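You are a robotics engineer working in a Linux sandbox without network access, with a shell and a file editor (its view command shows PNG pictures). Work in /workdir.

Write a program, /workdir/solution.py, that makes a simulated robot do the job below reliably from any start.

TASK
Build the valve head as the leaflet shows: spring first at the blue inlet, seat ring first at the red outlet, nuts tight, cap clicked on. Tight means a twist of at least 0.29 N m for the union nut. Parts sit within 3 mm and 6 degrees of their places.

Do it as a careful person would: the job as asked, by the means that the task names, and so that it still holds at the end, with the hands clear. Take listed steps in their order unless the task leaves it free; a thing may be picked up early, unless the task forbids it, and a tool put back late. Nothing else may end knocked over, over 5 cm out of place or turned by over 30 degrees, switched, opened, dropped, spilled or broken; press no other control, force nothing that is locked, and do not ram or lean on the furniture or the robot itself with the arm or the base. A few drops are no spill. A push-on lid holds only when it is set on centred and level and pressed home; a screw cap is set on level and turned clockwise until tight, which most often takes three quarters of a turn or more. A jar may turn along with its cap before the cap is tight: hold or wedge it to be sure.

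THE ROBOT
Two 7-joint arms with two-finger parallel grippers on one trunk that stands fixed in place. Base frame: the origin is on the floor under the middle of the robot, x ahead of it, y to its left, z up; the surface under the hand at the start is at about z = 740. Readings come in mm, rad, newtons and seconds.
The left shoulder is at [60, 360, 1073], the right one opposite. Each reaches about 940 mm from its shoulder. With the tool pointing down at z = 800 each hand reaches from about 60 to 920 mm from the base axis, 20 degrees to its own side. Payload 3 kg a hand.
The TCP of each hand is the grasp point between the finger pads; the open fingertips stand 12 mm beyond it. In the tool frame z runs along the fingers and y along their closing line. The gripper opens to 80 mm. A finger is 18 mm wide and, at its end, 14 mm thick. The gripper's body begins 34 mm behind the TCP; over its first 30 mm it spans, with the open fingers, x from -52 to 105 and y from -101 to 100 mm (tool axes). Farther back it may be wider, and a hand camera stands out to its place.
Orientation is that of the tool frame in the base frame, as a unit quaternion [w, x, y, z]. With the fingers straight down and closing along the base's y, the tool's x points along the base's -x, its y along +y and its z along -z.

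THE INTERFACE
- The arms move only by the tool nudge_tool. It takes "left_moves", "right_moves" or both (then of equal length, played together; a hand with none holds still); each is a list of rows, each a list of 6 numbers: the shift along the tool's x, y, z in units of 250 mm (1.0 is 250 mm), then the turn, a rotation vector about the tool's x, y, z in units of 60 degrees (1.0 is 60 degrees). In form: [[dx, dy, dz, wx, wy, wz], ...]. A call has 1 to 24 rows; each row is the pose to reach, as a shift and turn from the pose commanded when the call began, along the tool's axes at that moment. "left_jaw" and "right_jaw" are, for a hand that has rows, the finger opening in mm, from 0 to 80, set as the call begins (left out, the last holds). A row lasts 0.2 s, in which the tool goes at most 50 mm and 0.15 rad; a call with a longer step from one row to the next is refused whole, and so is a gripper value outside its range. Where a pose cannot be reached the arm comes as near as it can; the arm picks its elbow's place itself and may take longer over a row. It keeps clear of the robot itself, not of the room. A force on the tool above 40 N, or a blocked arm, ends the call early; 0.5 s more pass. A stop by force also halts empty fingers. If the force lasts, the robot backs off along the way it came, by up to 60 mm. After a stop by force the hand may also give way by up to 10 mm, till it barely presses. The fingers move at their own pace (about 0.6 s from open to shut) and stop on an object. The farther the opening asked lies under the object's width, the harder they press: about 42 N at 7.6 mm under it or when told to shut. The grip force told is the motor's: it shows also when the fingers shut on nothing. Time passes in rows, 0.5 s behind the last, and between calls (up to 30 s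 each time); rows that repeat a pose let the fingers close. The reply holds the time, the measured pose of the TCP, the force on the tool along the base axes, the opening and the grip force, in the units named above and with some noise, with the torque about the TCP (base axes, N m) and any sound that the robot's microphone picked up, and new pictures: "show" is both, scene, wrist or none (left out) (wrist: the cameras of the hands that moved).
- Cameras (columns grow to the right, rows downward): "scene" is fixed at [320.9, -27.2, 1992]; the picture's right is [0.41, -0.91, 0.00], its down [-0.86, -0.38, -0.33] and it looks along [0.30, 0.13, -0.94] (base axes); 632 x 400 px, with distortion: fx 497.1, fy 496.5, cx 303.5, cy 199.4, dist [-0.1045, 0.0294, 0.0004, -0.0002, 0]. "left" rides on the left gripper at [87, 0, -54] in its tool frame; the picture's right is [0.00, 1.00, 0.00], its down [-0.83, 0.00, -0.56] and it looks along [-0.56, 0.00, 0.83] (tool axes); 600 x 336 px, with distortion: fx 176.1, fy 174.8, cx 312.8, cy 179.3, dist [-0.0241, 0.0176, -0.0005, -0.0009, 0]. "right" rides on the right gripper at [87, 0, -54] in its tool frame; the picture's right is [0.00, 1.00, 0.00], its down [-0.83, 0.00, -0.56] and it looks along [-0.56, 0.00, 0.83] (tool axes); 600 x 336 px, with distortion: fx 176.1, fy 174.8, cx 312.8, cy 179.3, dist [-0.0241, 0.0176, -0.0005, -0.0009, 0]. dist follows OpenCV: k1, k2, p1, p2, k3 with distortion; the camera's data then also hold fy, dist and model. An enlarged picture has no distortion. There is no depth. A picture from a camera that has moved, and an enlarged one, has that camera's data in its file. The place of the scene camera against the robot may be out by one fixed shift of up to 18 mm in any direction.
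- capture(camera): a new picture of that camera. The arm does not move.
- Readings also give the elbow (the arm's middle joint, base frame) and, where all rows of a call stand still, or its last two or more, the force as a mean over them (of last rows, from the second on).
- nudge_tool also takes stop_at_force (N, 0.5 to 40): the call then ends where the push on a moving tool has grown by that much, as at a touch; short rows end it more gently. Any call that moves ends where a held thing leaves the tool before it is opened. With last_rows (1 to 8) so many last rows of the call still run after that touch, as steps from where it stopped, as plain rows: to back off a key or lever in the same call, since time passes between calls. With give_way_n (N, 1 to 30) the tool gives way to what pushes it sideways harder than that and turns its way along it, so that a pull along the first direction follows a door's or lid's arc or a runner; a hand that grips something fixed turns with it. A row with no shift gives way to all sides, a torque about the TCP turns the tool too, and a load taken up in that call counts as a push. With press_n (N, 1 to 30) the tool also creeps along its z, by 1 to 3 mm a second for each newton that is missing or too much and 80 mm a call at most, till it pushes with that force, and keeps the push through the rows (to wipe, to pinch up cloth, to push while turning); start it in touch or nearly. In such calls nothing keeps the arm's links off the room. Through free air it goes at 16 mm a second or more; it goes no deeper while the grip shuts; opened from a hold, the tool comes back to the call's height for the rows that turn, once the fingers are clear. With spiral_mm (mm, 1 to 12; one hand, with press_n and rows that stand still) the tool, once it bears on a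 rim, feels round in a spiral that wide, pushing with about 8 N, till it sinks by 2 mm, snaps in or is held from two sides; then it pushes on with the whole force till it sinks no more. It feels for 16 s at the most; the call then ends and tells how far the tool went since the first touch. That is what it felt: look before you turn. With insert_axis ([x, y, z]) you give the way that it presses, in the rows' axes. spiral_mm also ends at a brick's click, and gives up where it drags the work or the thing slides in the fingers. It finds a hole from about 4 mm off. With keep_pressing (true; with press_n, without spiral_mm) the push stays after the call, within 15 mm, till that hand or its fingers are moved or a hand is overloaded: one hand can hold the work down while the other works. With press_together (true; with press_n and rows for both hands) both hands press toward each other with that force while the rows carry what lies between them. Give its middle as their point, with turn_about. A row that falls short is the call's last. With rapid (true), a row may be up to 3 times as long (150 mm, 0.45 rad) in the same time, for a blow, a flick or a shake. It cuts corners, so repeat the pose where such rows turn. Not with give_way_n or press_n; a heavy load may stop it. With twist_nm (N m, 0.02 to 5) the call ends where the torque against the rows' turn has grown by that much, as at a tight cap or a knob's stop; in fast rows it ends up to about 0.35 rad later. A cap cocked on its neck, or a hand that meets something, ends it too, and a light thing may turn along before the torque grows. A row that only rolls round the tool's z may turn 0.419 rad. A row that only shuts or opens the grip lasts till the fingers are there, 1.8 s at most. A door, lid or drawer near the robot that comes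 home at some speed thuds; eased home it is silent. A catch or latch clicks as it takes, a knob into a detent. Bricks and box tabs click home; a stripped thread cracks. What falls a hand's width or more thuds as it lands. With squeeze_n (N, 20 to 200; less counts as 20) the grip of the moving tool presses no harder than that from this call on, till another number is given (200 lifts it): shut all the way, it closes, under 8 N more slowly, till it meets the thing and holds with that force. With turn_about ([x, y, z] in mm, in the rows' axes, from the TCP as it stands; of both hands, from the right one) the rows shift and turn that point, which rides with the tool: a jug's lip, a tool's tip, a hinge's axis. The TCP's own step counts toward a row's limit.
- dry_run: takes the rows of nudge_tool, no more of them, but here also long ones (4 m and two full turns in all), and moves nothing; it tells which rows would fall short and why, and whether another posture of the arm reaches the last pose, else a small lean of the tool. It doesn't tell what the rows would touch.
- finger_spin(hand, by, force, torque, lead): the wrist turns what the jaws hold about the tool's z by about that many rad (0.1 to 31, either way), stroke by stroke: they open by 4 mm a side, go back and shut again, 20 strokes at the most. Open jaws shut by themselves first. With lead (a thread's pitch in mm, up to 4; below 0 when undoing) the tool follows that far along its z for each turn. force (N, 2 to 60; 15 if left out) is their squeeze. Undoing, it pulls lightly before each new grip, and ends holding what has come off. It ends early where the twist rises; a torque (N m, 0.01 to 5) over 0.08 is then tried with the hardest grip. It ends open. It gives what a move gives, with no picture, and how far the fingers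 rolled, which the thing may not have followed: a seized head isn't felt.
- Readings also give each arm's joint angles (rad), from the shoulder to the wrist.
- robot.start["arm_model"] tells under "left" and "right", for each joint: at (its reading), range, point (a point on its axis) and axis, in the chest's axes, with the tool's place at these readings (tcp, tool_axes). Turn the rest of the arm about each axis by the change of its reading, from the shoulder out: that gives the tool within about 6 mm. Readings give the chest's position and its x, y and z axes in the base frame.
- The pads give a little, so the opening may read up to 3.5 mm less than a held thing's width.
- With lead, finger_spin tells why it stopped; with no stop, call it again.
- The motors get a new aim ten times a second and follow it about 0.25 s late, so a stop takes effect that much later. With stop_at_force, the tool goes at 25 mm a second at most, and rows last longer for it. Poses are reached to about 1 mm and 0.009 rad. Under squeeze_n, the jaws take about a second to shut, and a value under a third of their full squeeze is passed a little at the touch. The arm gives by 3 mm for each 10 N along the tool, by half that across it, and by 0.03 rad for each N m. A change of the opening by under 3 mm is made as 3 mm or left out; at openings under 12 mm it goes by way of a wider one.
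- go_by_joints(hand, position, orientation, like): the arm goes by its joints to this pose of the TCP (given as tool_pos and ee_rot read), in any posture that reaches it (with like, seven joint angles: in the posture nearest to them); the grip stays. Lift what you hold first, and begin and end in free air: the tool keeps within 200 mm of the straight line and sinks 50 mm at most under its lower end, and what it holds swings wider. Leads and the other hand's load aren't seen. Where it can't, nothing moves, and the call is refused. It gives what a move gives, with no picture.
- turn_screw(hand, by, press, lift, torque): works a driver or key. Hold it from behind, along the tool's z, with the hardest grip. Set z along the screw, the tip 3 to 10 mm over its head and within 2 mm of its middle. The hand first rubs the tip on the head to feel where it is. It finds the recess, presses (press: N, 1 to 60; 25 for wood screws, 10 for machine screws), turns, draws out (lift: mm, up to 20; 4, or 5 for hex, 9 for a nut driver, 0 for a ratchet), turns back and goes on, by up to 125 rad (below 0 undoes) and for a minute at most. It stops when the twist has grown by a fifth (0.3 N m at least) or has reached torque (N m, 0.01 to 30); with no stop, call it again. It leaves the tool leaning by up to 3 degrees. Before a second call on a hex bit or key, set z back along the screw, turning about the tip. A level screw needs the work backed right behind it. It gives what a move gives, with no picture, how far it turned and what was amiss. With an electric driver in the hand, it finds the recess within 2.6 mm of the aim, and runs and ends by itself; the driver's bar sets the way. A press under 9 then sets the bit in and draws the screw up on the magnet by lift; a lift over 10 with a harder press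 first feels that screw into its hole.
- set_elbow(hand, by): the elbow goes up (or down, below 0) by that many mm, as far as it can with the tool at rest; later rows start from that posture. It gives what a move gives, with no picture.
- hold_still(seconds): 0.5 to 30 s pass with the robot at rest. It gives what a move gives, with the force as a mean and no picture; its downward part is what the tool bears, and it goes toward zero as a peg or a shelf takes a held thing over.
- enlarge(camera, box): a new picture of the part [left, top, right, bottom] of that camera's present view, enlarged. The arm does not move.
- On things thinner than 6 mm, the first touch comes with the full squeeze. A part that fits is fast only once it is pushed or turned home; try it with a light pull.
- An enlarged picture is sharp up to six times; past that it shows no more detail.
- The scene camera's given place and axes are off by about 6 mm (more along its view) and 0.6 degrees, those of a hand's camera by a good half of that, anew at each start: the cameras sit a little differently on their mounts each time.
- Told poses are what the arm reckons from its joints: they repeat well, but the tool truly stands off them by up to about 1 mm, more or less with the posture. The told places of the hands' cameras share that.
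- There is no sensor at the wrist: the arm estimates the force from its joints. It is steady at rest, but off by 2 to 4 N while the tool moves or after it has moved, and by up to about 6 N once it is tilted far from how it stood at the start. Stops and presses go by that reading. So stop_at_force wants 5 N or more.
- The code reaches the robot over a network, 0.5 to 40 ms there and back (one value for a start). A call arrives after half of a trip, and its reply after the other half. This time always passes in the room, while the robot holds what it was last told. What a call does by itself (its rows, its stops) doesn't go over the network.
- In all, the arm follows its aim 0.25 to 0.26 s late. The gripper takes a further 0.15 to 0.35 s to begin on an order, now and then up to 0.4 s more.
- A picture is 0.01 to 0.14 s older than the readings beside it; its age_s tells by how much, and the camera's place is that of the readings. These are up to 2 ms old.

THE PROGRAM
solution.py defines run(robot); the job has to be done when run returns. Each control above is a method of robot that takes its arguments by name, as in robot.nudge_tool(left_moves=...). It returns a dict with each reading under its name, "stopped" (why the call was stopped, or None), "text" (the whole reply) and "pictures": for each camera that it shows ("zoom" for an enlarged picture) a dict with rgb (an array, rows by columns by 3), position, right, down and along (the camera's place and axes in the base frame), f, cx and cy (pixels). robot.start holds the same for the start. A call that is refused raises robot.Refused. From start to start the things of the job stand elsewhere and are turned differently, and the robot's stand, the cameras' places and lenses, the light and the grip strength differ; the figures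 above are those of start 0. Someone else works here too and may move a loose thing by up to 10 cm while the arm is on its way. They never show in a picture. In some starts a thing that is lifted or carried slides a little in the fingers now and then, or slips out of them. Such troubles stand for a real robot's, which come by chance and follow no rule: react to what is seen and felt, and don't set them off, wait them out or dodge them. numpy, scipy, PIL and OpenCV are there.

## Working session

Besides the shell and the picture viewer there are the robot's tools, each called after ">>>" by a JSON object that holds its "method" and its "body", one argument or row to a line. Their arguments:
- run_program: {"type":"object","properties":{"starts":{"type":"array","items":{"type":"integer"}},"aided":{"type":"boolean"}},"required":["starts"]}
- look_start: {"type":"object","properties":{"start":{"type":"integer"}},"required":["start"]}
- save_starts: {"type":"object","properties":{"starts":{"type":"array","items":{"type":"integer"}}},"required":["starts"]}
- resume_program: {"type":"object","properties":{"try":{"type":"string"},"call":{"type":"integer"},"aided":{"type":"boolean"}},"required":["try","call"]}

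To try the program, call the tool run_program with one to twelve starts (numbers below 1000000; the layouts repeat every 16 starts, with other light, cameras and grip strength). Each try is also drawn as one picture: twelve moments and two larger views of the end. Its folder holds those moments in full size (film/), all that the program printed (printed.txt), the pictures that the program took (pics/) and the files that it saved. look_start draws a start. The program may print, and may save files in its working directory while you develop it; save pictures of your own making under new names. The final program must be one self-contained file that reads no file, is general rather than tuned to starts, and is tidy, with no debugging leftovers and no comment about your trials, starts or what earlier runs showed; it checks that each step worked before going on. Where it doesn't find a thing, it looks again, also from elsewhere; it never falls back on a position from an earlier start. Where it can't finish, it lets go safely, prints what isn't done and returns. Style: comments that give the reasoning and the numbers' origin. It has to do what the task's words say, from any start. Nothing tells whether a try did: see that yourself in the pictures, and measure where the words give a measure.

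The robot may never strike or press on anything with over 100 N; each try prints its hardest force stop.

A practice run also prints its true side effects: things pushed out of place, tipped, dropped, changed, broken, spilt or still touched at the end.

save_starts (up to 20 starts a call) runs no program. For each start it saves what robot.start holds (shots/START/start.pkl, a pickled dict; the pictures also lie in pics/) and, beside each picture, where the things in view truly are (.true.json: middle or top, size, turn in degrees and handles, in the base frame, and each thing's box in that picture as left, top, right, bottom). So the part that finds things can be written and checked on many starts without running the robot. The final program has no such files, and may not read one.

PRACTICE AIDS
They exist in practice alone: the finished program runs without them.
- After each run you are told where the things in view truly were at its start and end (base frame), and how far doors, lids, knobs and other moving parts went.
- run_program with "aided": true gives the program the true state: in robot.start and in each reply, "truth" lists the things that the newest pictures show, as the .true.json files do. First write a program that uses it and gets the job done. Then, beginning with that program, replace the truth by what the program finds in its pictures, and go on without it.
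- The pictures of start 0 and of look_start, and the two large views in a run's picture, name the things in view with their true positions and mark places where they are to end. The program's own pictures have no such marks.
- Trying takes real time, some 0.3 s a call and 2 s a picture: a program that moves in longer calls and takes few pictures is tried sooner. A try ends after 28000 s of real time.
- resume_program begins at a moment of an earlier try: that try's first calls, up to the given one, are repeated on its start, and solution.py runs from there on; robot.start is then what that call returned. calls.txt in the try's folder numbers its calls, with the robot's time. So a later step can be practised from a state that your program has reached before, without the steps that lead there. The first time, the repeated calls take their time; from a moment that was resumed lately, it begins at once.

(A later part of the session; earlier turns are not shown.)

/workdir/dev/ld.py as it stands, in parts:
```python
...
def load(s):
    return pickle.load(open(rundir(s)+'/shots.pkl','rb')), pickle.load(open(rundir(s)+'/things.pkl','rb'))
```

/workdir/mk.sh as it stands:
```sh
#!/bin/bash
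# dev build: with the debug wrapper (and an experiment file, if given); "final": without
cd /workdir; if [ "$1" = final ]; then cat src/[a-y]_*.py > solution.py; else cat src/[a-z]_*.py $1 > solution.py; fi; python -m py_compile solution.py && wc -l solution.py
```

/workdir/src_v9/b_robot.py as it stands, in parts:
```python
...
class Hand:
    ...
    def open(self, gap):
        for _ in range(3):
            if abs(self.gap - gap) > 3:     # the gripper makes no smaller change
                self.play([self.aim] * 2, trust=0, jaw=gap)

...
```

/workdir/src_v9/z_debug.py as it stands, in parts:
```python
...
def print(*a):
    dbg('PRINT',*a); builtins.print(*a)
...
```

View /workdir/runs/060_start1630/film.png

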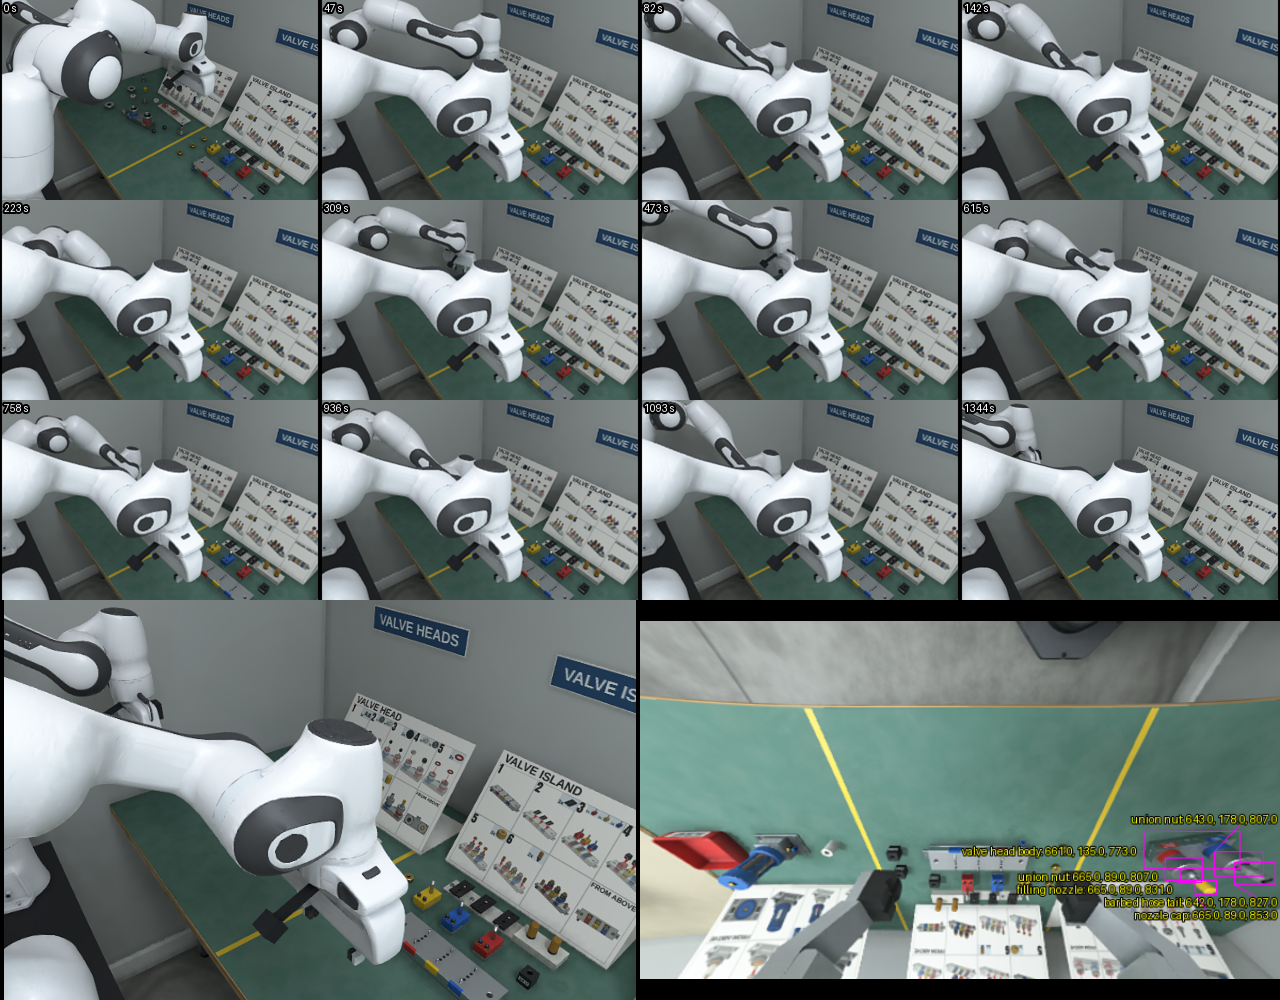

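```bash
cd /workdir; python - <<'E'
import glob,re,collections,json
for pat in ('runs/0[34]*_*','runs/05[0-7]*_*','runs/05[89]*_*','runs/060*_*'):
    c=collections.Counter()
    for f in sorted(glob.glob(pat+'/printed.txt')):
        for l in open(f):
            if l.startswith('FINAL'):
                v=eval(l[6:])
                if sum(1 for a in v if a[0]=='on nut' and a[1]==807)==2:
                    for a in v:
                        if a[0]=='t ring' and a[1]>785: c[a[2]]+=1
    print(pat,sorted(c.items()))
f=glob.glob('shots/0/pics/*scene.true.json')[0]
d=json.load(open(f)); print(json.dumps(d if isinstance(d,dict) else d[:4])[:1200])
E
```

```text
runs/0[34]*_* [(1, 3), (2, 4), (3, 8), (4, 7), (5, 7)]
runs/05[0-7]*_* [(1, 1), (2, 1), (3, 10), (4, 5), (5, 6)]
runs/05[89]*_* [(1, 2), (2, 2), (3, 5), (4, 2), (5, 1)]
runs/060*_* [(1, 2), (2, 1), (3, 1), (4, 1), (5, 2)]
{"time_s": 0.0, "things": [{"name": "valve head body", "centre": [628.0, -9.0, 773.0], "size": [148.0, 68.0, 66.0], "yaw": 76.0, "tilt": 0, "foot_top_z": [740.0, 806.0], "box": [313, 225, 369, 279]}, {"name": "valve spring", "centre": [554.0, 158.0, 750.0], "size": [30.0, 30.0, 21.0], "yaw": 79.0, "tilt": 0, "foot_top_z": [740.0, 761.0], "box": [264, 248, 275, 259]}, {"name": "valve ball", "centre": [714.0, 74.0, 751.0], "size": [22.0, 22.0, 22.0], "yaw": -16.0, "tilt": 0, "foot_top_z": [740.0, 762.0], "box": [320, 207, 329, 216]}, {"name": "seat ring", "centre": [615.0, 116.0, 746.0], "size": [30.0, 30.0, 12.0], "yaw": -62.0, "tilt": 0, "foot_top_z": [740.0, 752.0], "box": [288, 234, 301, 246]}, {"name": "red gasket", "centre": [837.0, 112.0, 756.0], "size": [36.0, 36.0, 4.0], "yaw": -90.0, "tilt": 0, "foot_top_z": [754.0, 758.0], "box": [324, 160, 337, 173]}, {"name": "seat ring", "centre": [616.0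, 207.0, 746.0], "size": [30.0, 30.0, 12.0], "yaw": 94.0, "tilt": 0, "foot_top_z": [740.0, 752.0], "box": [257, 219, 269, 231]}, {"name": "valve ball", "centre": [680.0, 159.0, 751.0], "size": [22.0, 22.0, 22.0], "yaw": 5.0, "tilt": 0, "foot_top_z": [740.0, 762.0], "box": [286, 206, 294,
```

```bash
cd /workdir; ./mk.sh final; sed -n 1,480p solution.py
```

```text
1919 solution.py
"""Build the valve head as its leaflet shows.

The hand camera surveys the bench and finds the parts by matching their outlines. Each part is
looked at again from close by, taken, checked in the fingers, sunk into its port and checked
there. The nuts are turned down till the twist is read, and the cap is pressed till it is heard
to click. A part that has been moved, has slid or has fallen is sought and taken anew.

Lengths are in mm, angles in degrees, forces in N, and places in the base frame.
"""
import collections
import contextlib
import itertools

import cv2
import numpy as np
from scipy import ndimage
from scipy.optimize import least_squares
from scipy.spatial.transform import Rotation

# ---------------------------------------------------------------- geometry

EX, EY, UP = np.eye(3)


def turn(degrees):
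    """Rotation matrix (or a stack of them) from a rotation vector in degrees."""
    return Rotation.from_rotvec(np.asarray(degrees, float), degrees=True).as_matrix()


def turn_of(matrix):
    """Rotation vector in degrees of a rotation matrix."""
    return Rotation.from_matrix(matrix).as_rotvec(degrees=True)


def turn_onto(a, b):
    """The shortest rotation that takes the unit vector a onto b."""
    axis = np.cross(a, b)
    return turn(unit(axis) * angle(a, b))


def norm(v):
    return np.linalg.norm(v, axis=-1)


def unit(v):
    return v / np.maximum(norm(v), 1e-9)[..., None]


def angle(a, b):
    return float(np.degrees(np.arccos(np.clip(unit(a) @ unit(b), -1, 1))))


def level(v):
    """A vector without its height."""
    return v * np.array([1.0, 1.0, 0.0])


def heading(v):
    return float(np.degrees(np.arctan2(v[1], v[0])))


def toward(degrees):
    return turn(UP * degrees) @ EX


def circle(radius, height, count):
    """Points and tangents of a level circle about the z axis."""
    a = np.arange(count) * 2 * np.pi / count
    c, s = np.cos(a), np.sin(a)
    return np.c_[radius * c, radius * s, np.full(count, height)], np.c_[-s, c, 0 * a]


# ---------------------------------------------------------------- the parts' shapes

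class Turned:
    """A part that is round about its z axis, with the origin half way up.

    `section` is its half section as (radius, height over the foot), anticlockwise; a third
    number marks the corners that show as a circle in a picture. `face` is the radius and
    height at which its colour shows from above. `narrowed` scales it along its y.
    """
    feature = "edge"
    CELL = 0.25

    def __init__(self, name, colour, face, section, narrowed=1.0):
        self.name, self.colour, self.face, self.section = name, colour, face, section
        self.scale = np.array([1, narrowed, 1])
        corners = np.array([c[:2] for c in section], float)
        self.radius, self.height = corners.max(0)
        drawn = np.zeros((int(self.height / self.CELL) + 9, int(self.radius / self.CELL) + 9), np.uint8)
        cv2.fillPoly(drawn, [np.round(corners / self.CELL + [0, 4]).astype(np.int32)], 1)
        # Pared by half a millimetre, so that a surface does not hide its own edges.
        self.solid = cv2.erode(drawn, np.ones((5, 5), np.uint8)) > 0
        corners -= [0, self.height / 2]
        rims = [circle(r, z, max(16, int(2.2 * r))) for (r, z), c in zip(corners, section) if len(c) > 2]
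        self.rim, self.rim_along = map(np.vstack, zip(*rims))
        self.walls, skin, facing = [], [], []
        for (r0, z0), (r1, z1) in zip(corners, np.roll(corners, -1, 0)):
            if z1 - z0 > 5 and abs(r1 - r0) < 1:
                self.walls += [((r0 + r1) / 2, z) for z in np.arange(z0 + 1.5, z1 - 1, 3)]
            if np.hypot(r1 - r0, z1 - z0) > 2.5 and r0 + r1 > 0:
                skin.append(circle((r0 + r1) / 2, (z0 + z1) / 2, 12)[0])
                facing.append(unit(circle(z1 - z0, r0 - r1, 12)[0]))
        self.skin, self.facing = np.vstack(skin), np.vstack(facing)

    def outline(self, eye):
        """Points and tangents of the lines to be expected from `eye` (own frame)."""
        points, along = [self.rim], [self.rim_along]
        for r, z in self.walls:
            if np.hypot(*eye[:2]) > 2 * r:
                a = np.arctan2(eye[1], eye[0]) + np.array([1, -1]) * np.arccos(r / np.hypot(*eye[:2]))
                points.append(np.c_[r * np.cos(a), r * np.sin(a), [z, z]])
                along.append([UP, UP])
        return np.vstack(points) * self.scale, np.vstack(along) * self.scale

    def surface(self, eye):
        """Points and normals on its larger faces."""
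        return self.skin * self.scale, self.facing

    def contains(self, points):
        col = (np.hypot(points[..., 0], points[..., 1] / self.scale[1]) / self.CELL + 0.5).astype(int)
        row = ((points[..., 2] + self.height / 2) / self.CELL + 4.5).astype(int)
        return self.solid[row.clip(0, len(self.solid) - 1), col.clip(0, self.solid.shape[1] - 1)]


class Ball:
    name, colour, face, feature, radius, height = "ball", "dark", (7, 11), "edge", 11.0, 22.0

    def outline(self, eye):
        points, along = circle(10.7, 1.0, 40)       # its dark outline looks 0.3 mm smaller than it is
        frame = turn_onto(UP, unit(eye))
        return points @ frame.T, along @ frame.T

    def surface(self, eye):
        points = circle(8.0, 7.5, 12)[0] @ turn_onto(UP, unit(eye)).T
        return points, unit(points)

    def contains(self, points):
        return norm(points) < self.radius - 0.5


class Spring:
    """A barrel spring of 6.5 turns. Its wire shows as a bright line, not as two edges."""
    name, colour, face, feature, radius, height = "spring", "grey", (12, 11), "line", 15.0, 21.0

    def __init__(self):
        t = np.linspace(0, 6.5, 170)
        r = np.interp(np.minimum(t, 6.5 - t), [0.9, 2.0], [10.35, 14.05])
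        z = np.interp(t, [0.7, 5.8], [-9.6, 9.6])
        self.wire = np.c_[r * np.cos(2 * np.pi * t), r * np.sin(2 * np.pi * t), z]
        self.along = unit(np.gradient(self.wire, axis=0))

    def outline(self, eye):
        return self.wire, self.along

    def surface(self, eye):
        return self.wire[::5], unit(eye - self.wire[::5])

    def contains(self, points):
        return np.zeros(points.shape[:-1], bool)


class Rack:
    """The bolted rack that the gaskets lie on, with the origin under the middle of its plate."""
    name, colour, feature = "rack", "white", "edge"
    # The plate and four rails as middle, half sizes and height; two cups and two bolts likewise.
    BLOCKS = [(0, 0, 30, 106.5, 5.7)] + [(x, y, 2.4, 22, 14) for x in (-9, 9) for y in (12.5, 70.5)]
    DISCS = [(0, -37.7, 8.9, 12.3), (0, -80.7, 8.9, 12.3), (22, 98.5, 5, 10), (-22, -98.5, 5, 10)]

    def __init__(self):
        points, along = [], []
        for x, y, a, b, z in self.BLOCKS:
            corners = np.array([(-a, -b, 0), (a, -b, 0), (a, b, 0), (-a, b, 0)]) + [x, y, z]
            for start, end in zip(corners, np.roll(corners, -1, 0)):
                points.append(np.linspace(start, end, min(int(norm(end - start) / 3), 30) + 4)[1:-1])
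                along.append(np.tile(unit(end - start), (len(points[-1]), 1)))
        for (x, y, _, z), radius in itertools.product(self.DISCS[:2], (8.9, 5.9)):
            rim, tangents = circle(radius, z, 20)
            points.append(rim + [x, y, 0])
            along.append(tangents)
        self.lines = np.vstack(points), np.vstack(along)

    def outline(self, eye):
        return self.lines

    def contains(self, points):
        return np.zeros(points.shape[:-1], bool)

    def relief(self, points, margin):
        """Its height under the points, with everything widened by the margin."""
        u, v = points[..., 0], points[..., 1]
        return np.max([z * ((abs(u - x) < a + margin) & (abs(v - y) < b + margin)) for x, y, a, b, z in self.BLOCKS]
                      + [z * (np.hypot(u - x, v - y) < r + margin) for x, y, r, z in self.DISCS], axis=0)


class Fingers:
    """The two fingers in the tool frame, as things that hide what lies behind them."""

    def __init__(self, gap):
        self.gap = gap

    def contains(self, points):
        side = np.abs(points[..., 1]) - self.gap / 2
        return (np.abs(points[..., 0]) < 10) & (side > 0.3) & (side < 25) & (points[..., 2] < 13)


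# The sizes were measured in enlarged pictures of the parts, to about 0.1 mm.
SPRING, BALL, RACK = Spring(), Ball(), Rack()
RING = Turned("seat ring", "white", (11.5, 12), [
    (7.4, 1.7, 1), (8.9, 0), (14.3, 0), (15, 0.9, 1), (15, 11.1, 1), (14.3, 12), (8.9, 12), (7.4, 10.3, 1)])
GASKET = Turned("gasket", "red", (15, 4), [
    (11.9, 0.6, 1), (12.4, 0), (17.4, 0), (18, 0.6, 1), (18, 3.4, 1), (17.4, 4), (12.4, 4), (11.9, 3.4, 1)])
OVAL = Turned("gasket", "red", GASKET.face, GASKET.section, narrowed=24 / 36)     # as the fingers squash it
TAIL = Turned("hose tail", "metal", (14, 7), [
    (6.9, 0, 1), (17.9, 0, 1), (17.9, 7, 1), (10.1, 7, 1), (10.1, 40), (9, 44.4, 1), (8.5, 45), (6.9, 44.8, 1)])
NOZZLE = Turned("nozzle", "metal", (14, 7), [
    (3.9, 0, 1), (17.9, 0, 1), (17.9, 7, 1), (9.5, 7, 1), (9.5, 25, 1), (6, 28), (5.9, 52.8, 1), (5.2, 54),
    (3.9, 53.8, 1)])
NUT = Turned("union nut", "metal", (19, 18), [
    (22.3, 0, 1), (26, 0), (27, 1, 1), (27, 17), (26.1, 18, 1), (11.45, 17.6, 1), (11.45, 14), (22.3, 14)])
CAP = Turned("cap", "yellow", (6, 20), [
    (6.4, 0, 1), (9.5, 0, 1), (9.5, 18.3, 1), (8.1, 20, 1), (0, 20), (0, 15.5), (6.4, 15.5)])
PORT = Turned("port", "metal", (22, 32), [
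    (5.85, 0), (22, 0), (22, 25), (22.01, 38), (22, 65.1), (21.3, 66, 1), (19.5, 66, 1), (18.4, 64.8, 1), (18.4, 60),
    (16.6, 60, 1), (15.4, 58.8, 1), (15.4, 14), (5.85, 14)])
PORT.walls = []         # its polished side mirrors the mat and shows no outline


class Thing:
    """A shape at a place: its middle and its axes in the base frame, and how well it matched."""
    certain = False     # whether it has been made out from several sides at close range

    def __init__(self, shape, at, axes=np.eye(3), score=0.0):
        self.shape, self.at, self.axes, self.score = shape, np.array(at, float), axes, score

    @property
    def axis(self):
        return self.axes[:, 2]

    @property
    def tilt(self):
        return angle(self.axis, UP)

    @property
    def top(self):
        return self.at + self.axis * self.shape.height / 2

    @property
    def foot(self):
        return self.at - self.axis * self.shape.height / 2

    @property
    def extent(self):
        """How far it reaches from its middle: sideways, and up or down."""
        radius, half, sine, cosine = self.shape.radius, self.shape.height / 2, norm(level(self.axis)), abs(self.axis[2])
        return max(radius, radius * cosine + half * sine), half * cosine + radius * sine * (self.shape is not BALL)

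    def own(self, points):
        return (points - self.at) @ self.axes

    def placed(self, points):
        return points @ self.axes.T + self.at


# ---------------------------------------------------------------- pictures

MAT_TINT = np.array([-0.26, -0.11])     # log(R/G) and log(B/G) of the green mat, less those of grey


def tint(rgb):
    """log(R/G), log(B/G) and log(G): a colour cast or the exposure only shifts these."""
    r, g, b = np.moveaxis(np.log(cv2.GaussianBlur(rgb.astype(np.float32), (0, 0), 0.8) + 4), 2, 0)
    return np.dstack([r - g, b - g, g])


class View:
    """An enlarged picture (it has no distortion) and the camera that took it."""

    def __init__(self, picture, mount, mat, fingers):
        self.rgb, self.f = picture["rgb"], picture["f"]
        self.middle = np.array([picture["cx"], picture["cy"]])
        u, _, vt = np.linalg.svd(np.c_[picture["right"], picture["down"], picture["along"]])
        self.told = np.array(picture["position"], float), u @ vt
        self.mat, self.fingers, self.fields = mat, fingers, {}
        self.correct(mount)

    def correct(self, mount):
        """Apply the camera's error on its mount: shift (mm) and turn (degrees) in its own axes."""
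        at, axes = self.told
        self.eye, self.axes = at + axes @ mount[:3], axes @ turn(mount[3:])

    def pixel(self, points):
        q = (points - self.eye) @ self.axes
        return self.middle + self.f * q[..., :2] / np.maximum(q[..., 2:], 1.0)

    def shows(self, points, margin=2):
        p = self.pixel(points)
        return ((p > margin) & (p < np.array(self.rgb.shape[1::-1]) - 1 - margin)).all(-1)

    def scale(self, point):
        """Pixels to the millimetre at that point."""
        return self.f / max((point - self.eye) @ self.axes[:, 2], 1.0)

    def sample(self, image, points):
        """The image's values at a (rows, columns, 3) array of points."""
        return cv2.remap(image, self.pixel(points).astype(np.float32), None, cv2.INTER_LINEAR)

    def unhidden(self, points, things):
        """Which points are in the picture, with none of the things and no finger before them."""
        rays = points[:, None] + unit(self.eye - points)[:, None] * np.arange(0.8, 64, 1.2)[:, None]
        seen = self.shows(points)
        for thing in (*things, self.fingers):
            seen &= ~thing.shape.contains(thing.own(rays)).any(1)
        return seen

    def paint(self, colour):
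        """Mask of the pixels of that colour, judged against the mat's tint in this camera."""
        if colour not in self.fields:
            shade = tint(self.rgb)
            red, blue = np.moveaxis(shade[..., :2] - self.mat + MAT_TINT, 2, 0)
            is_mat = np.hypot(red - MAT_TINT[0], blue - MAT_TINT[1]) < 0.13
            light = shade[..., 2] - np.median(shade[..., 2][is_mat] if is_mat.mean() > 0.05 else shade[..., 2])
            grey = (np.hypot(red, blue) < 0.2) & ~is_mat
            masks = dict(mat=is_mat, metal=grey & (light > -0.5), grey=grey, white=grey & (light > 0.3),
                         dark=grey & (light < -0.35), red=(red > 0.5) & (red > -blue),
                         yellow=(blue < -0.6) & (red < 0.45), blue=(blue > 0.3) & (red < -0.2))
            self.fields.update({name: mask.astype(np.float32) for name, mask in masks.items()})
        return self.fields[colour]

    def lines(self, feature):
        """Thin lines of weight 0 to 1 as complex numbers, with twice their normal's angle.

        Doubling the angle makes light-to-dark and dark-to-light alike, as it must be for
        polished metal, and lets unordered clutter cancel out.
        """
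        image = cv2.GaussianBlur(np.sqrt(self.rgb.astype(np.float32) / 255 + 0.02), (0, 0), 0.9)
        if feature == "edge":
            square = ((cv2.Sobel(image, -1, 1, 0) + 1j * cv2.Sobel(image, -1, 0, 1)) ** 2).mean(2) / 64
            strength, slope = np.sqrt(np.abs(square)), np.sqrt(square) * 2e4
            thin = cv2.Canny(slope.real.astype(np.int16), slope.imag.astype(np.int16), 30, 30, L2gradient=True) > 0
        else:
            grey = cv2.GaussianBlur(image.mean(2), (0, 0), 0.7)
            xx, yy, xy = (cv2.Sobel(grey, -1, *order) / 4 for order in ((2, 0), (0, 2), (1, 1)))
            square = -(xx - yy + 2j * xy)
            strength = np.maximum(np.abs(square) - xx - yy, 0) / 2 * (xx + yy < 0)
            across = np.exp(0.5j * np.angle(square))
            rows, cols = np.indices(grey.shape, np.float32)
            thin = np.all([strength >= cv2.remap(strength, cols + s * across.real, rows + s * across.imag,
                                                 cv2.INTER_LINEAR) for s in (1, -1)], axis=0)
        grain = np.percentile(np.sqrt(np.abs(square)) if feature == "edge" else np.abs(square), 30)
        weight = np.clip((strength - 2 * grain) / max(4 * grain, 0.008), 0, 1)
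        return thin * weight * np.exp(1j * np.angle(square))

    def field(self, shape, blur):
        """The lines smeared by about `blur` pixels, scaled so that a clear one peaks at 1.

        For a part of a vivid colour, only the lines that touch this colour count."""
        vivid = shape.colour if shape.colour in ("red", "yellow") else None
        step = max(0, round(2 * np.log2(blur / 0.9)))
        key = shape.feature, vivid, step
        if shape.feature not in self.fields:
            lines = self.lines(shape.feature)
            self.fields[shape.feature] = np.dstack([lines.real, lines.imag]).astype(np.float32)
        if key not in self.fields:
            lines, sigma = self.fields[shape.feature], 0.9 * 2 ** (step / 2)
            if vivid:
                lines = lines * cv2.dilate(self.paint(vivid), np.ones((7, 7)))[..., None]
            self.fields[key] = cv2.GaussianBlur(lines, (0, 0), sigma) * 2.5 * sigma
        return self.fields[key]


class Matcher:
    """Scores small moves of a thing: the share of its visible outline that the views confirm."""

    def __init__(self, thing, views, others=()):
        self.thing, self.seen = thing, []
        for view in views:
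            points, along = thing.shape.outline(thing.own(view.eye))
            points, along = thing.placed(points), along @ thing.axes.T
            keep = view.unhidden(points, [thing, *others])
            if keep.sum() >= 12:
                points = points[keep]
                x, y = unit(view.pixel(points + 0.05 * along[keep]) - view.pixel(points)).T
                self.seen.append((view, points - thing.at, np.c_[y * y - x * x, -2 * x * y]))

    def scores(self, moves, blur):
        """`moves` are rows of a shift (mm) and a turn about the middle (degrees); blur in mm."""
        total, count = np.zeros(len(moves)), 1e-9
        turns = turn(moves[:, 3:]).transpose(0, 2, 1) if moves[:, 3:].any() else np.eye(3)
        for view, points, normal in self.seen:
            field = view.field(self.thing.shape, blur * view.scale(self.thing.at))
            found = view.sample(field, points @ turns + (self.thing.at + moves[:, :3])[:, None])
            total += np.minimum((found * normal).sum(2), 1).sum(1)
            count += len(points)
        return total / count

    def moved(self, move, score):
        return Thing(self.thing.shape, self.thing.at + move[:3], turn(move[3:]) @ self.thing.axes, float(score))


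def colour_share(thing, view, others=()):
    """The share of the thing's visible faces that has its colour."""
    points, facing = thing.shape.surface(thing.own(view.eye))
    points, facing = thing.placed(points), facing @ thing.axes.T
    keep = view.unhidden(points, [thing, *others]) & ((unit(view.eye - points) * facing).sum(1) > 0.3)
    if thing.shape.colour == "metal" and thing.tilt < 30:
        keep &= facing[:, 2] > 0.8      # polished sides mirror the mat
    colour = "grey" if thing.shape.colour == "white" and 30 < thing.tilt < 150 else thing.shape.colour    # in shade
    return float(view.sample(view.paint(colour), points[keep][None]).mean()) if keep.any() else 0.0


def shows_mouth(cap, view):
    """Whether a cap that stands on end is upside down, which its outline doesn't tell. Its closed end is
    evenly bright; its mouth is darker than the lip by a quarter or more, and the test asks half of that."""
    light, end = tint(view.rgb)[..., 2].copy(), cap.at + UP * CAP.height / 2
    mouth, lip = (view.sample(light, end + circle(radius, 0, 24)[0][None]).mean() for radius in (4.4, 7.7))
    return mouth < lip - 0.15


def shifts(*vectors):
    return [np.r_[v, 0, 0, 0] for v in vectors]


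def turns(*vectors):
    return [np.r_[0, 0, 0, v] for v in vectors]


def search(thing, views, reach, others=(), plane=(EX, EY), step=0.8, spun=True):
    """The best match on a grid of places round the thing. A spring that may have been spun
    about its axis is also tried all round."""
    ticks = np.arange(-round(reach / step), round(reach / step) + 1) * step
    grid = np.array(list(itertools.product(ticks, ticks))) @ np.array(shifts(*plane))
    best = []
    for spin in range(0, 360, 30 if thing.shape is SPRING and spun else 360):
        matcher = Matcher(Thing(thing.shape, thing.at, thing.axes @ turn(UP * spin)), views, others)
        scores = matcher.scores(grid, 0.7 * step)
        best.append(matcher.moved(grid[scores.argmax()], scores.max()))
    return max(best, key=lambda t: t.score)


def refine(thing, views, freedoms=(), others=(), plane=(EX, EY)):
    """Climb to the best match near the thing, in the plane and along the further freedoms.

    Each freedom is a move of the size by which the thing may be off. Random moves are drawn
    round the best ones so far, which copes with freedoms that look much alike in a picture.
    """
    moves = shifts(*(0.6 * v for v in plane)) + list(freedoms)
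    if thing.shape is SPRING:
        moves += turns(12 * thing.axis)
    moves = np.array(moves)
    dice = np.random.default_rng(0)
    spread = np.eye(len(moves))
    for blur in (0.7, 0.4, 0.22):
        matcher, middle = Matcher(thing, views, others), np.zeros(len(moves))
        for _ in range(4):
            trials = dice.multivariate_normal(middle, spread, 40 * len(moves))
            best = trials[np.argsort(-matcher.scores(trials @ moves, blur))[:len(trials) // 7]]
            spread = 0.3 * spread + (best - middle).T @ (best - middle) / len(best)
            middle = best.mean(0)
        thing = matcher.moved(middle @ moves, matcher.scores((middle @ moves)[None], 0.3)[0])
    return thing


def lies(shape):
    """Orientations in which a part may have come to lie, close enough together to start a search from.
    The flanged parts lie with their tips down by 15 degrees; only the nut and the cap can lie upside down."""
    if shape is BALL:
        return [np.eye(3)]
    tilts = {0: 1, 20: 6, 45: 10, 70: 14}
    tilts.update({104: 30} if shape in (TAIL, NOZZLE) else {90: 24})
    tilts.update({135: 10, 160: 6, 180: 1} if shape in (NUT, CAP) else {})
    return [turn(tilt * toward(360 * n / count)) for tilt, count in tilts.items() for n in range(count)]


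# ---------------------------------------------------------------- the hands

DOWN = np.diag([-1.0, 1.0, -1.0])       # fingers down, closing along y, camera toward the robot
TIP = 12.0                              # the fingertips stand this far beyond the TCP
CAMERA = np.array([87.0, 0.0, -54.0])
```

```bash
cd /workdir; sed -n 481,985p solution.py
```

```text
def posture(yaw, pitch=0.0):
    """The tool's axes, closing line level. A positive pitch lowers the camera's side."""
    return turn(UP * yaw) @ turn(-EY * pitch) @ DOWN


def slab(xs, ys, zs):
    """Points 5 mm apart over a box given as (from, to) along each axis."""
    return np.array(list(itertools.product(*(np.linspace(a, b, int((b - a) / 5) + 1) for a, b in (xs, ys, zs)))))


# What of the hand can meet something from above or from the side, in the tool frame: the
# gripper's bar (its rear edges come low when it leans), its box, the camera with its bracket, and the wrist.
HULL = np.vstack([slab((-22, 22), (-101, 101), (-34, -34)), slab((-33, 33), (-102, 102), (-60, -60)),
                  slab((-33, -33), (-102, 102), (-98, -79)), slab((33, 33), (-102, 102), (-98, -79)),
                  slab((-53, -33), (-18, 18), (-45, -45)), slab((-53, -53), (-18, 18), (-90, -50)),
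                  slab((66, 106), (-17, 17), (-38, -38)), slab((108, 108), (-17, 17), (-75, -40)),
                  slab((33, 66), (-10, 10), (-70, -70)), *(circle(r, z, 40)[0] for r, z in ((55, -120), (75, -200)))])
BOWL = np.vstack([circle(r, -np.sqrt(58 ** 2 - r ** 2), 24)[0] for r in (10, 25, 39, 50, 57)])    # under the wrist


def fingers(gap):
    """Points on the fingertips and, wider, on the fingers' backs."""
    one = np.vstack([slab((-9, 9), (0, 15), (TIP, TIP)), slab((-10, 10), (16, 26), (-15, -15))]) + EY * gap / 2
    return np.vstack([one, one * [1, -1, 1]])


class Mishap(Exception):
    """Something went amiss that another attempt may mend."""


class Failure(Exception):
    """The job can't be finished."""


class Rig:
    """The robot, its newest readings and the sounds it has heard."""

    def __init__(self, robot):
        self.robot, self.reading, self.heard = robot, robot.start, ""

    def call(self, name, **arguments):
        try:
            reply = getattr(self.robot, name)(**arguments)
        except self.robot.Refused as refusal:
            raise Mishap(f"the robot refused a call ({refusal})") from refusal
        if "left_tool_pos" in reply:
            self.reading = reply
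        self.heard += "".join(line for line in reply["text"].splitlines() if line.startswith("heard"))
        return reply


class Hand:
    """One arm with its gripper and camera."""

    def __init__(self, rig, side):
        self.rig, self.side = rig, side
        self.sign = 1 if side == "left" else -1
        self.shoulder = np.array([60.0, 360.0 * self.sign, 1073.0])
        self.aim = self.at, self.axes       # the commanded pose, from which rows are reckoned
        picture = rig.robot.start["pictures"][side]
        self.lens = picture["f"], np.array([picture["cx"], picture["cy"]]), np.array(picture["rgb"].shape[1::-1])
        self.camera_axes = self.axes.T @ np.c_[picture["right"], picture["down"], picture["along"]]
        self.mount, self.calibrated = np.zeros(6), False
        self.mat = None                     # the mat's tint in this camera
        self.load, self.load_gap = None, 0  # what it holds, in the tool frame, and at which opening

    def read(self, name):
        return np.array(self.rig.reading[f"{self.side}_{name}"], float)

    @property
    def at(self):
        return self.read("tool_pos")

    @property
    def axes(self):
        return Rotation.from_quat(np.roll(self.read("ee_rot"), -1)).as_matrix()

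    @property
    def gap(self):
        return float(self.read("finger_gap"))

    @property
    def held(self):
        """The load in the base frame."""
        return Thing(self.load.shape, self.at + self.axes @ self.load.at, self.axes @ self.load.axes)

    @held.setter
    def held(self, thing):
        self.load = Thing(thing.shape, (thing.at - self.at) @ self.axes, self.axes.T @ thing.axes, thing.score)

    def outline(self, jaw=None):
        """Points on the hand and its load, in the tool frame, with the fingers as they are and will be."""
        points = [HULL, fingers(self.gap), fingers(self.gap if jaw is None else jaw)]
        if self.load:
            radius, half = self.load.shape.radius, self.load.shape.height / 2
            points += [self.load.placed(circle(r, z, 16)[0]) for r in (radius, radius / 2) for z in (-half, half)]
        return np.vstack(points)

    # The last joint stands at about (yaw - bearing from the shoulder), mirrored for the right
    # arm, and runs from -209 to 119 degrees. Paths are laid in that angle so as never to wrap.
    def split(self, at, axes):
        """A tool orientation as the last joint's angle and a lean (a level rotation vector)."""
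        lean = turn_onto(-UP, axes[:, 2])
        roll = self.sign * (heading(-lean.T @ axes[:, 0]) - heading(at - self.shoulder))
        return (roll + 225) % 360 - 225, turn_of(lean)

    def join(self, at, roll, lean):
        return turn(lean) @ posture(self.sign * roll + heading(at - self.shoulder))

    def wrist(self, at, axes):
        """Where the wrist's joints meet: 207 mm up the tool, and 88 aside toward the shoulder."""
        z = axes[:, 2]
        out = unit(level(at - 207 * z - self.shoulder))
        return at - 207 * z - 88 * unit(out - (out @ z) * z)

    def placed(self, at, axes, outline=HULL):
        """The outline at that pose, and the underside of the wrist, which comes low when the tool
        leans. The forearm bulges out by 70 mm on the wrist's inner side."""
        wrist = self.wrist(at, axes)
        inward = self.sign * unit(np.cross(axes[:, 2], at - wrist))
        return np.vstack([outline @ axes.T + at, wrist + BOWL, wrist + 70 * inward + BOWL])

    def reaches(self, at, axes):
        """Whether the arm gets there with its elbow up, judged from its links: 327 mm to the elbow
        and 393 to the wrist. Some 10 mm and degrees are kept in hand."""
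        z, span, wrist = axes[:, 2], at - self.shoulder, self.wrist(at, axes) - self.shoulder
        length, out = norm(wrist), unit(level(wrist))
        # The forearm isn't to swing out beyond both shoulder and hand, where a wall may stand.
        if not 230 + 100 * norm(level(z)) < length < 708 or self.sign * wrist[1] > max(self.sign * span[1], 0) + 30:
            return False
        # The forearm's axis is 12 degrees steeper than the line from elbow to wrist. The tool can
        # lean outward by 33 degrees more than that axis, but only as long as it doesn't lean aside too.
        slope = angle(wrist, -UP) - np.degrees(np.arccos((length ** 2 + 393 ** 2 - 327 ** 2) / (786 * length))) - 12
        across = np.cross(out, UP)
        bend = slope - np.degrees(np.arctan2(z @ out, -z[2]))
        if bend < min(1.5 * abs(90 - angle(z, across)) - 22, 5):
            return False
        # Leaning aside turns the forearm, and the last joint has to make up for that.
        upright = turn_onto(z, -UP)
        twist = heading(upright @ turn(slope * across) @ -UP) - heading(span) if bend > 5 else 0
        roll = self.split(at, axes)[0]
        return -188 < roll < 98 and -195 < roll - self.sign * ((twist + 180) % 360 - 180) < 105

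    def near(self, at, axes):
        """Whether the tool has got to that pose, give or take what friction explains several times over."""
        return norm(self.at - at) < 12 and norm(turn_of(self.axes @ axes.T)) < 6

    def line(self, start, end, step=45.0, turn_step=8.0):
        """The poses of a straight move, one to a row."""
        (roll0, lean0), (roll1, lean1) = self.split(*start), self.split(*end)
        swing = abs(roll1 - roll0) + norm(lean1 - lean0) + angle(level(start[0] - self.shoulder),
                                                                 level(end[0] - self.shoulder))
        count = int(max(norm(end[0] - start[0]) / step, swing / turn_step)) + 1
        poses = []
        for share in np.arange(1, count + 1) / count:
            at = start[0] + share * (end[0] - start[0])
            poses.append((at, self.join(at, roll0 + share * (roll1 - roll0), lean0 + share * (lean1 - lean0))))
        return poses

    def play(self, poses, trust=0.3, jaw=None, **options):
        """Run through the poses; False if the move was stopped or a pose was out of reach.

        The commanded pose is not told, so it is reckoned, and drawn toward the measured one by
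        the share `trust`. In touch that is 0, or the arm's give would be asked for again and again.
        """
        if jaw is not None:
            options[f"{self.side}_jaw"] = float(jaw)
        for first in range(0, len(poses), 16):
            # Should the arm have fallen behind, it catches up in rows of its own.
            (at, axes), part = self.aim, poses[first:first + 16]
            part = (self.line(self.aim, part[0], 48, 8.4)[:-1] + part)[:24]
            rows = [np.r_[(p - at) @ axes / 250, turn_of(axes.T @ r) / 60].tolist() for p, r in part]
            reply = self.rig.call("nudge_tool", **{f"{self.side}_moves": rows}, **options)
            if reply["stopped"] or "out of reach" in reply["text"]:
                self.aim = self.at, self.axes
                return False
            at, axes = part[-1]
            self.aim = at + trust * (self.at - at), turn(trust * turn_of(self.axes @ axes.T)) @ axes
        return True

    def go_by_joints(self, at, axes, like):
        quaternion = np.roll(Rotation.from_matrix(axes).as_quat(), 1)
        with contextlib.suppress(Mishap):       # then the arm stays as it is
            self.rig.call("go_by_joints", hand=self.side, position=at.tolist(), orientation=quaternion.tolist(),
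                          like=np.asarray(like, float).tolist())

    def tuck(self, slack):
        """Swing the elbow in if it has strayed by more than `slack` degrees of the first joint.
        False if it is still astray, as it stays while the upper arm stands upright.

        Rolling the tool lets the elbow drift sideways, and a wall stands some 70 mm from it.
        The first joint is held up to 10 degrees off the wrist's bearing, to the side that
        brings the elbow inward: that changes with the lean of the upper arm (second joint).
        """
        if angle(self.axes[:, 2], -UP) > 27 and self.sign * self.read("elbow")[1] < 385:
            return True     # with the tool leaning far, the arm may need its elbow where it has put it
        joints = np.full(7, np.inf)
        for _ in range(4):
            before, joints = joints, np.degrees(self.read("joint angles"))
            bearing = -self.sign * heading(self.at - 207 * self.axes[:, 2] - self.shoulder)
            error = bearing + np.clip(joints[1] / 3, -10, 10) - joints[0]
            if abs(error) < slack or abs(joints[0] - before[0]) < 3:
                break
            # In steps of 25 degrees at most, so that the tool hardly leaves its place.
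            change = np.clip(error, -25, 25) * np.array([1, 0, -1.1, 0, joints[1] / 45, 0, -abs(joints[1]) / 80])
            self.go_by_joints(*self.aim, np.radians(joints + change))
        return abs(error) < slack + 8

    def unwind(self, at):
        """Go up and over to a place in free air, and there take a posture like the one at the start."""
        for corner in (level(self.at) + UP * max(at[2], self.at[2]), at):
            self.move(corner, self.axes)
        self.go_by_joints(at, DOWN, self.rig.robot.start[f"{self.side}_joint angles"])
        self.aim = self.at, self.axes

    def sweep(self, way):
        """Follow the corners of a way through free air, minding the elbow, the more so far out.
        False if the arm was stopped or could not follow."""
        poses = [pose for leg in zip([self.aim, *way], way) for pose in self.line(*leg, 35, 8)]
        while poses:
            count = 9 if self.tuck(6 if max(self.sign * at[1] for at, _ in poses) > 150 else 20) else 3
            part, poses = poses[:count], poses[count:]
            if not (self.near(*self.aim) and self.play(part) and self.near(*part[-1])):
                self.aim = self.at, self.axes
                return False
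        return True

    def move(self, at, axes=None, step=45.0, turn_step=8.0, **options):
        """A straight move, with one more row to come to rest in."""
        poses = self.line(self.aim, (at, self.aim[1] if axes is None else axes), step, turn_step)
        return self.play(poses + poses[-1:], **options)

    def feel(self, at, axes=None, step=4.0, force=7.0, trust=0.3):
        """A slow move that ends at a touch (the force reading is off by up to 4 N while moving)."""
        return self.move(at, axes, step, trust=trust, stop_at_force=force)

    def settle(self, at, axes, within=0.6):
        """Joint friction leaves the tool up to 1 mm off its aim: correct that in small moves, but not
        against something that is in the way (the force reading is off by up to 6 N)."""
        for _ in range(5):
            there = norm(level(at - self.at)) < within and abs(at[2] - self.at[2]) < 1.3 * within
            if there or norm(self.read("ft_force")) > 7:
                break
            self.move(at, axes, trust=0.6)

    def open(self, gap):
        for _ in range(3):
            if abs(self.gap - gap) > 3:     # the gripper makes no smaller change
                self.play([self.aim] * 2, trust=0, jaw=gap)

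    def shut(self, force):
        """Close with that force and wait till the fingers stand."""
        for _ in range(4):
            self.play([self.aim] * 2, trust=0, jaw=0, squeeze_n=force)
            if self.read("grip_force") > 10:
                break

    def look(self, point, radius):
        """An enlarged picture that takes in `radius` mm round the point."""
        f, middle, size = self.lens
        q = ((point - self.at) @ self.axes - CAMERA) @ self.camera_axes
        half = np.array([1.8, 1.0]) * np.clip(f * radius * norm(q) / q[2] ** 2, 28, size[1] / 2.1)
        centre = np.clip(middle + f * q[:2] / q[2], half, size - half)
        reply = self.rig.call("enlarge", camera=self.side, box=np.r_[centre - half, centre + half].tolist())
        return View(reply["pictures"]["zoom"], self.mount, self.mat, Thing(Fingers(self.gap), self.at, self.axes))


def viewpoint(target, axes, distance, slant):
    """Where the TCP must be for the camera to see the target `slant` degrees off the fingers'
    direction. The picture is free from -9 degrees to 47, where the fingertips begin."""
    return target - axes @ (CAMERA + distance * (turn(-EY * slant) @ UP))


# ---------------------------------------------------------------- the bench

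def morph(mask, operation, size):
    return cv2.morphologyEx(mask.astype(np.uint8), operation, np.ones(size)) > 0


class Bench:
    """What is known of the bench, on a grid of 2 mm: its height, its free mat, the things on it."""
    CORNER, CELL, SIZE = np.array([200.0, -700.0]), 2.0, (500, 700)

    def __init__(self):
        self.top = 740.0        # as told, till a fingertip has measured it
        self.loose, self.rack = [], None
        self.stacks = {}        # by colour: the port, then what has been fitted to it
        self.surveys = {}       # by hand: its newest pictures of the whole bench
        self.places = np.dstack(np.meshgrid(*map(np.arange, self.SIZE), indexing="ij")) * self.CELL + self.CORNER
        self.tall = np.zeros(self.SIZE)             # the height of leaflets and walls
        self.fence = np.zeros(self.SIZE)            # the same over the floor, widened by 12 mm
        self.clutter = np.zeros(self.SIZE, bool)    # where something else lies on the mat
        self.edge = np.zeros(self.SIZE, bool)       # before the bench's front edge
        self.bare = np.zeros(self.SIZE, bool)       # where there has been mat, or a part of this job

    @property
    def fitted(self):
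        return [thing for stack in self.stacks.values() for thing in stack]

    def listed(self, shape):
        return [thing for thing in self.loose if thing.shape is shape]

    def note(self, thing):
        """List a loose part; it is no longer something unknown on the mat."""
        self.loose.append(thing)
        under = self.distance(thing.at) < thing.extent[0] + 10
        self.clutter &= ~under
        self.bare |= under

    def neighbours(self, thing):
        """The other things that may hide a part of this one."""
        return [other for other in self.loose + self.fitted if other is not thing and norm(other.at - thing.at) < 130]

    def cell(self, points):
        index = np.round((points[..., :2] - self.CORNER) / self.CELL).astype(int)
        return tuple(np.moveaxis(index.clip(0, np.array(self.SIZE) - 1), -1, 0))

    def distance(self, point):
        return np.hypot(self.places[..., 0] - point[0], self.places[..., 1] - point[1])

    def cells(self, height):
        return np.dstack([self.places, np.full(self.SIZE, self.top + height)])

    def from_above(self, view, colour, height):
        """The view's mask of that colour, laid on the cells at that height over the bench."""
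        return view.sample(view.paint(colour), self.cells(height))

    def cover(self, views):
        """The share of the views in which something hides the mat, at the height of a part's middle."""
        seen = sum(view.shows(self.cells(10)) for view in views)
        return 1 - sum(self.from_above(view, "mat", 10) for view in views) / np.maximum(seen, 1)

    def chart(self):
        """Mark what is not mat. Areas broader than the body (90 mm) are leaflets, walls or unseen."""
        views = [view for views in self.surveys.values() for view in views]
        mat = sum(self.from_above(view, "mat", 0) for view in views) > 0.6
        mat = morph(mat, cv2.MORPH_OPEN, (3, 3))
        flat = morph(mat, cv2.MORPH_CLOSE, (1, 11))     # closes over the strips of tape
        broad = morph(~flat, cv2.MORPH_OPEN, (45, 45))
        # Before the bench's front edge there is only air. A leaflet leans back from its foot by
        # about 25 degrees, so a broad thing is taken to rise by 2.4 mm for each mm behind its front,
        # which makes a wall too tall to pass over. What no picture shows is as tall as a leaflet.
        behind_edge = (np.cumsum(flat, 0) > 20) | (flat.sum(0) <= 20)
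        seen = np.any([view.shows(self.cells(0)) for view in views], axis=0)
        self.tall = np.minimum(np.cumsum(broad & behind_edge, 0) * self.CELL * 2.4, np.where(seen, 900, 330)) * broad
        self.fence = self.widen(self.top + self.tall, 12)
        self.bare |= morph(self.cover(views) < 0.2, cv2.MORPH_ERODE, (5, 5))
        self.clutter = ~mat
        self.clutter[broad & ~behind_edge] = False
        self.edge = ~behind_edge

    def find(self, shape, views, lift=0.0, colour=None):
        """Things of that shape with their foot `lift` over the bench, the best match first.

        Places where the colour lies in a ring of the right size, and not round about it, are
        tried against the outline in the two nearest views, each alone: that needs no calibration.
        """
        radius, height = shape.face
        rings = [abs(np.hypot(*np.indices((41, 41)) - 20) * self.CELL - r) < 2.5 for r in (radius, shape.radius + 8)]
        kernel = rings[0] / rings[0].sum() - rings[1] / rings[1].sum()
        share = np.max([cv2.filter2D(self.from_above(view, colour or shape.colour, lift + height), -1, kernel)
                        for view in views], axis=0) * (self.tall == 0) * (self.body(self.cells(0), 4) == 0)
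        found = []
        for _ in range(12):
            if share.max() < 0.06:
                break
            guess = Thing(shape, [*self.places.reshape(-1, 2)[share.argmax()], self.top + lift + shape.height / 2])
            share[self.distance(guess.at) < shape.radius + 6] = 0
            brim = guess.placed(circle(shape.radius, height - shape.height / 2, 12)[0])
            clear = [view for view in views if view.unhidden(brim, self.fitted).mean() > 0.7]
            matches = []
            for view in sorted(clear, key=lambda view: norm(view.eye - guess.at))[:2]:
                matches.append(search(guess, [view], 8, self.fitted, step=1.0))
                matches[-1].score *= min(1, 2 * colour_share(matches[-1], view, self.fitted))
            if matches:
                best = max(matches, key=lambda thing: thing.score)
                found.append(Thing(shape, best.at, best.axes, np.mean([best.score] + [m.score for m in matches])))
        return sorted(found, key=lambda thing: -thing.score)

    def find_body(self, views):
        """The two ports, by their coloured bands; they stand 92 mm apart. False if not seen."""
        stacks, self.stacks = self.stacks, {}
        pairs = [pair for pair in itertools.product(*(self.find(PORT, views, 0, c)[:3] for c in ("blue", "red")))
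                 if abs(norm(pair[0].at - pair[1].at) - 92) < 8]
        self.stacks = stacks
        if not pairs:
            return False
        for colour, port in zip(("blue", "red"), max(pairs, key=lambda pair: pair[0].score + pair[1].score)):
            self.shift(self.stacks.setdefault(colour, [port]), port.at - self.stacks[colour][0].at)
        return True

    def find_rack(self, views):
        """It runs along the bench, and shows as a white strip of its size with mat all round."""
        white = np.max([self.from_above(view, "white", 6) for view in views], axis=0) * (self.tall == 0)
        share = 1.7 * ndimage.uniform_filter(white, (30, 106)) - ndimage.uniform_filter(white, (40, 116))
        at = np.r_[self.places.reshape(-1, 2)[share.argmax()], self.top]
        views = sorted(views, key=lambda view: norm(view.eye - at))[:3]
        rack = max((refine(search(Thing(RACK, at, turn(UP * yaw)), views, 10, step=1.4), views, turns(UP))
                    for yaw in (0, 180)), key=lambda thing: thing.score)
        if rack.score > 0.3:
            self.rack = rack

    def body(self, points, margin):
        """Its height under the points, with everything widened by the margin: a block of 148 by
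        54 by 28 mm, the two ports, and a stub at the left of the way from inlet to outlet."""
        if not self.stacks:
            return 0 * points[..., 0]
        blue, red = (stack[0].at for stack in self.stacks.values())
        along = unit(level(red - blue))
        u, v = abs((points - (blue + red) / 2) @ along), (points - blue) @ np.cross(UP, along)
        block = (u < 74 + margin) & (abs(v) < 27 + margin) | (u < 13 + margin) & (abs(v - 27) < 14 + margin)
        return np.maximum(28 * block, PORT.height * (np.hypot(u - 46, v) < PORT.radius + margin))

    def ground(self, points, margin):
        """The height of the mat, the rack or the body under the points."""
        rack = RACK.relief(self.rack.own(points), margin) if self.rack else 0
        return self.top + np.maximum(rack, self.body(points, margin))

    def standing(self, shape, at):
        """A part that stands on the mat there."""
        return Thing(shape, level(at) + UP * (self.top + shape.height / 2))

    def stands(self, thing):
        """Whether it stands upright on the mat, as far as pictures tell."""
        return thing.tilt < 8 and abs(thing.foot[2] - self.top) < 2.5 and self.ground(thing.at, 6) == self.top

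    def fits_in(self, thing):
        """Whether a part could be there: not in the ground, and not where another one is."""
        points = thing.placed(thing.shape.outline(300 * UP)[0])
        others = self.neighbours(thing)
        sunk = points[:, 2] < np.minimum(self.ground(points, -2), self.top + 28) - 3
        for other in others:
            sunk |= other.shape.contains(other.own(points))
        return sunk.mean() < 0.1 and all(norm(other.at - thing.at) > 12 for other in others)

    def identify(self, shape, near, reach, views):
        """A part within reach of that place, however it lies and on whatever; None if there is none.

        Every orientation is sought in each view at the heights of the mat, the block and the ports.
        A single view hardly tells the height, so each find is then slid along its ray till all agree."""
        found, lifts = [], (4, 30, 60) if self.body(near, reach) else (4,)
        for view, axes, lift in itertools.product(views, lies(shape), lifts):
            guess = Thing(shape, near, axes)
            guess.at[2] = self.top + lift + guess.extent[1]
            guess = search(guess, [view], reach, step=2.0, spun=False)
            ray = (view.eye - guess.at) / (view.eye - guess.at)[2]
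            moves, matcher = np.array(shifts(*np.outer(np.arange(-16, 17), ray))), Matcher(guess, views)
            scores = matcher.scores(moves, 1.4)
            found.append(matcher.moved(moves[scores.argmax()], scores.max()))
        matches = []
        for guess in [thing for thing in sorted(found, key=lambda thing: -thing.score) if self.fits_in(thing)][:8]:
            others = self.neighbours(guess)
            for size in (1, 0.5):
                freedoms = shifts(1.5 * size * UP) + turns(*8 * size * guess.axes.T[:2]) * (shape is not BALL)
                guess = refine(search(guess, views, 3, others), views, freedoms, others)
            if self.fits_in(guess) and np.median([colour_share(guess, view, others) for view in views]) > 0.25:
                matches.append(guess)
        least = 0.33 if shape is GASKET else 0.4        # edge-on, its lines run into each other
        return max((thing for thing in matches if thing.score > least), key=lambda thing: thing.score, default=None)

    def strays(self, views):
        """The places where something that isn't listed has come to lie on the mat."""
        seen = np.any([view.shows(self.cells(10)) for view in views], axis=0)
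        new = self.cover(views) * seen * self.bare * (self.heights(6, 0) <= self.top + 1)
        new = ndimage.gaussian_filter(new, 3)
        return list(self.cells(0)[(new > 0.25) & (new == ndimage.maximum_filter(new, 25))])

    def room(self, without=None):
        """How far each cell is from anything that isn't bare mat."""
        free = (self.heights(0, without=without) <= self.top + 1) & ~self.edge
        return ndimage.distance_transform_edt(free) * self.CELL

    @staticmethod
    def shift(stack, by):
        for thing in stack:
            thing.at = thing.at + by

    def take_stock(self, views, wanted, mistaken):
        """List the loose parts anew; `wanted` holds the shape of each part still to be fitted."""
        if not self.rack:
            self.find_rack(views)
        self.clutter &= (self.body(self.cells(0), 22) == 0) & (self.ground(self.cells(0), 12) == self.top)
        # The gaskets lie on a rack, 6 to 14 mm up. Where shapes compete for a place, the larger
        # has an advantage: the hole of a nut may pass for a ball, but not the other way round.
        found = [thing for shape in set(wanted) for lift in ((11, 0) if shape is GASKET else (0,))
                 for thing in self.find(shape, views, lift) if thing.score > 0.4
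                 and not any(other.shape is shape and norm(level(other.at - thing.at)) < 9 for other in mistaken)]
        found.sort(key=lambda thing: -thing.score - 0.01 * max(thing.shape.radius, 18))
        found += [thing for thing in self.loose if not any(view.shows(thing.at, 30) for view in views)]
        self.loose = []
        for thing in found:
            if len(self.listed(thing.shape)) < wanted.count(thing.shape) and all(
                    norm(level(thing.at - other.at)) > 0.8 * (thing.shape.radius + other.shape.radius)
                    for other in self.loose):
                self.note(thing)

    def heights(self, margin, clutter=70, without=None, astray=0):
        """Height map with everything widened by the margin, and the loose parts by `astray` more.
        What isn't known is as tall as the tallest things on the bench, the ports and the valves next door."""
        heights = self.top + np.max([self.body(self.cells(0), 0), self.tall, clutter * self.clutter], axis=0)
        if not (without and without.shape is GASKET):      # its grip is fitted to the rack more finely
            heights = np.maximum(heights, self.ground(self.cells(0), 1))
        for thing in self.loose + self.fitted:
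            if thing is not without:
```

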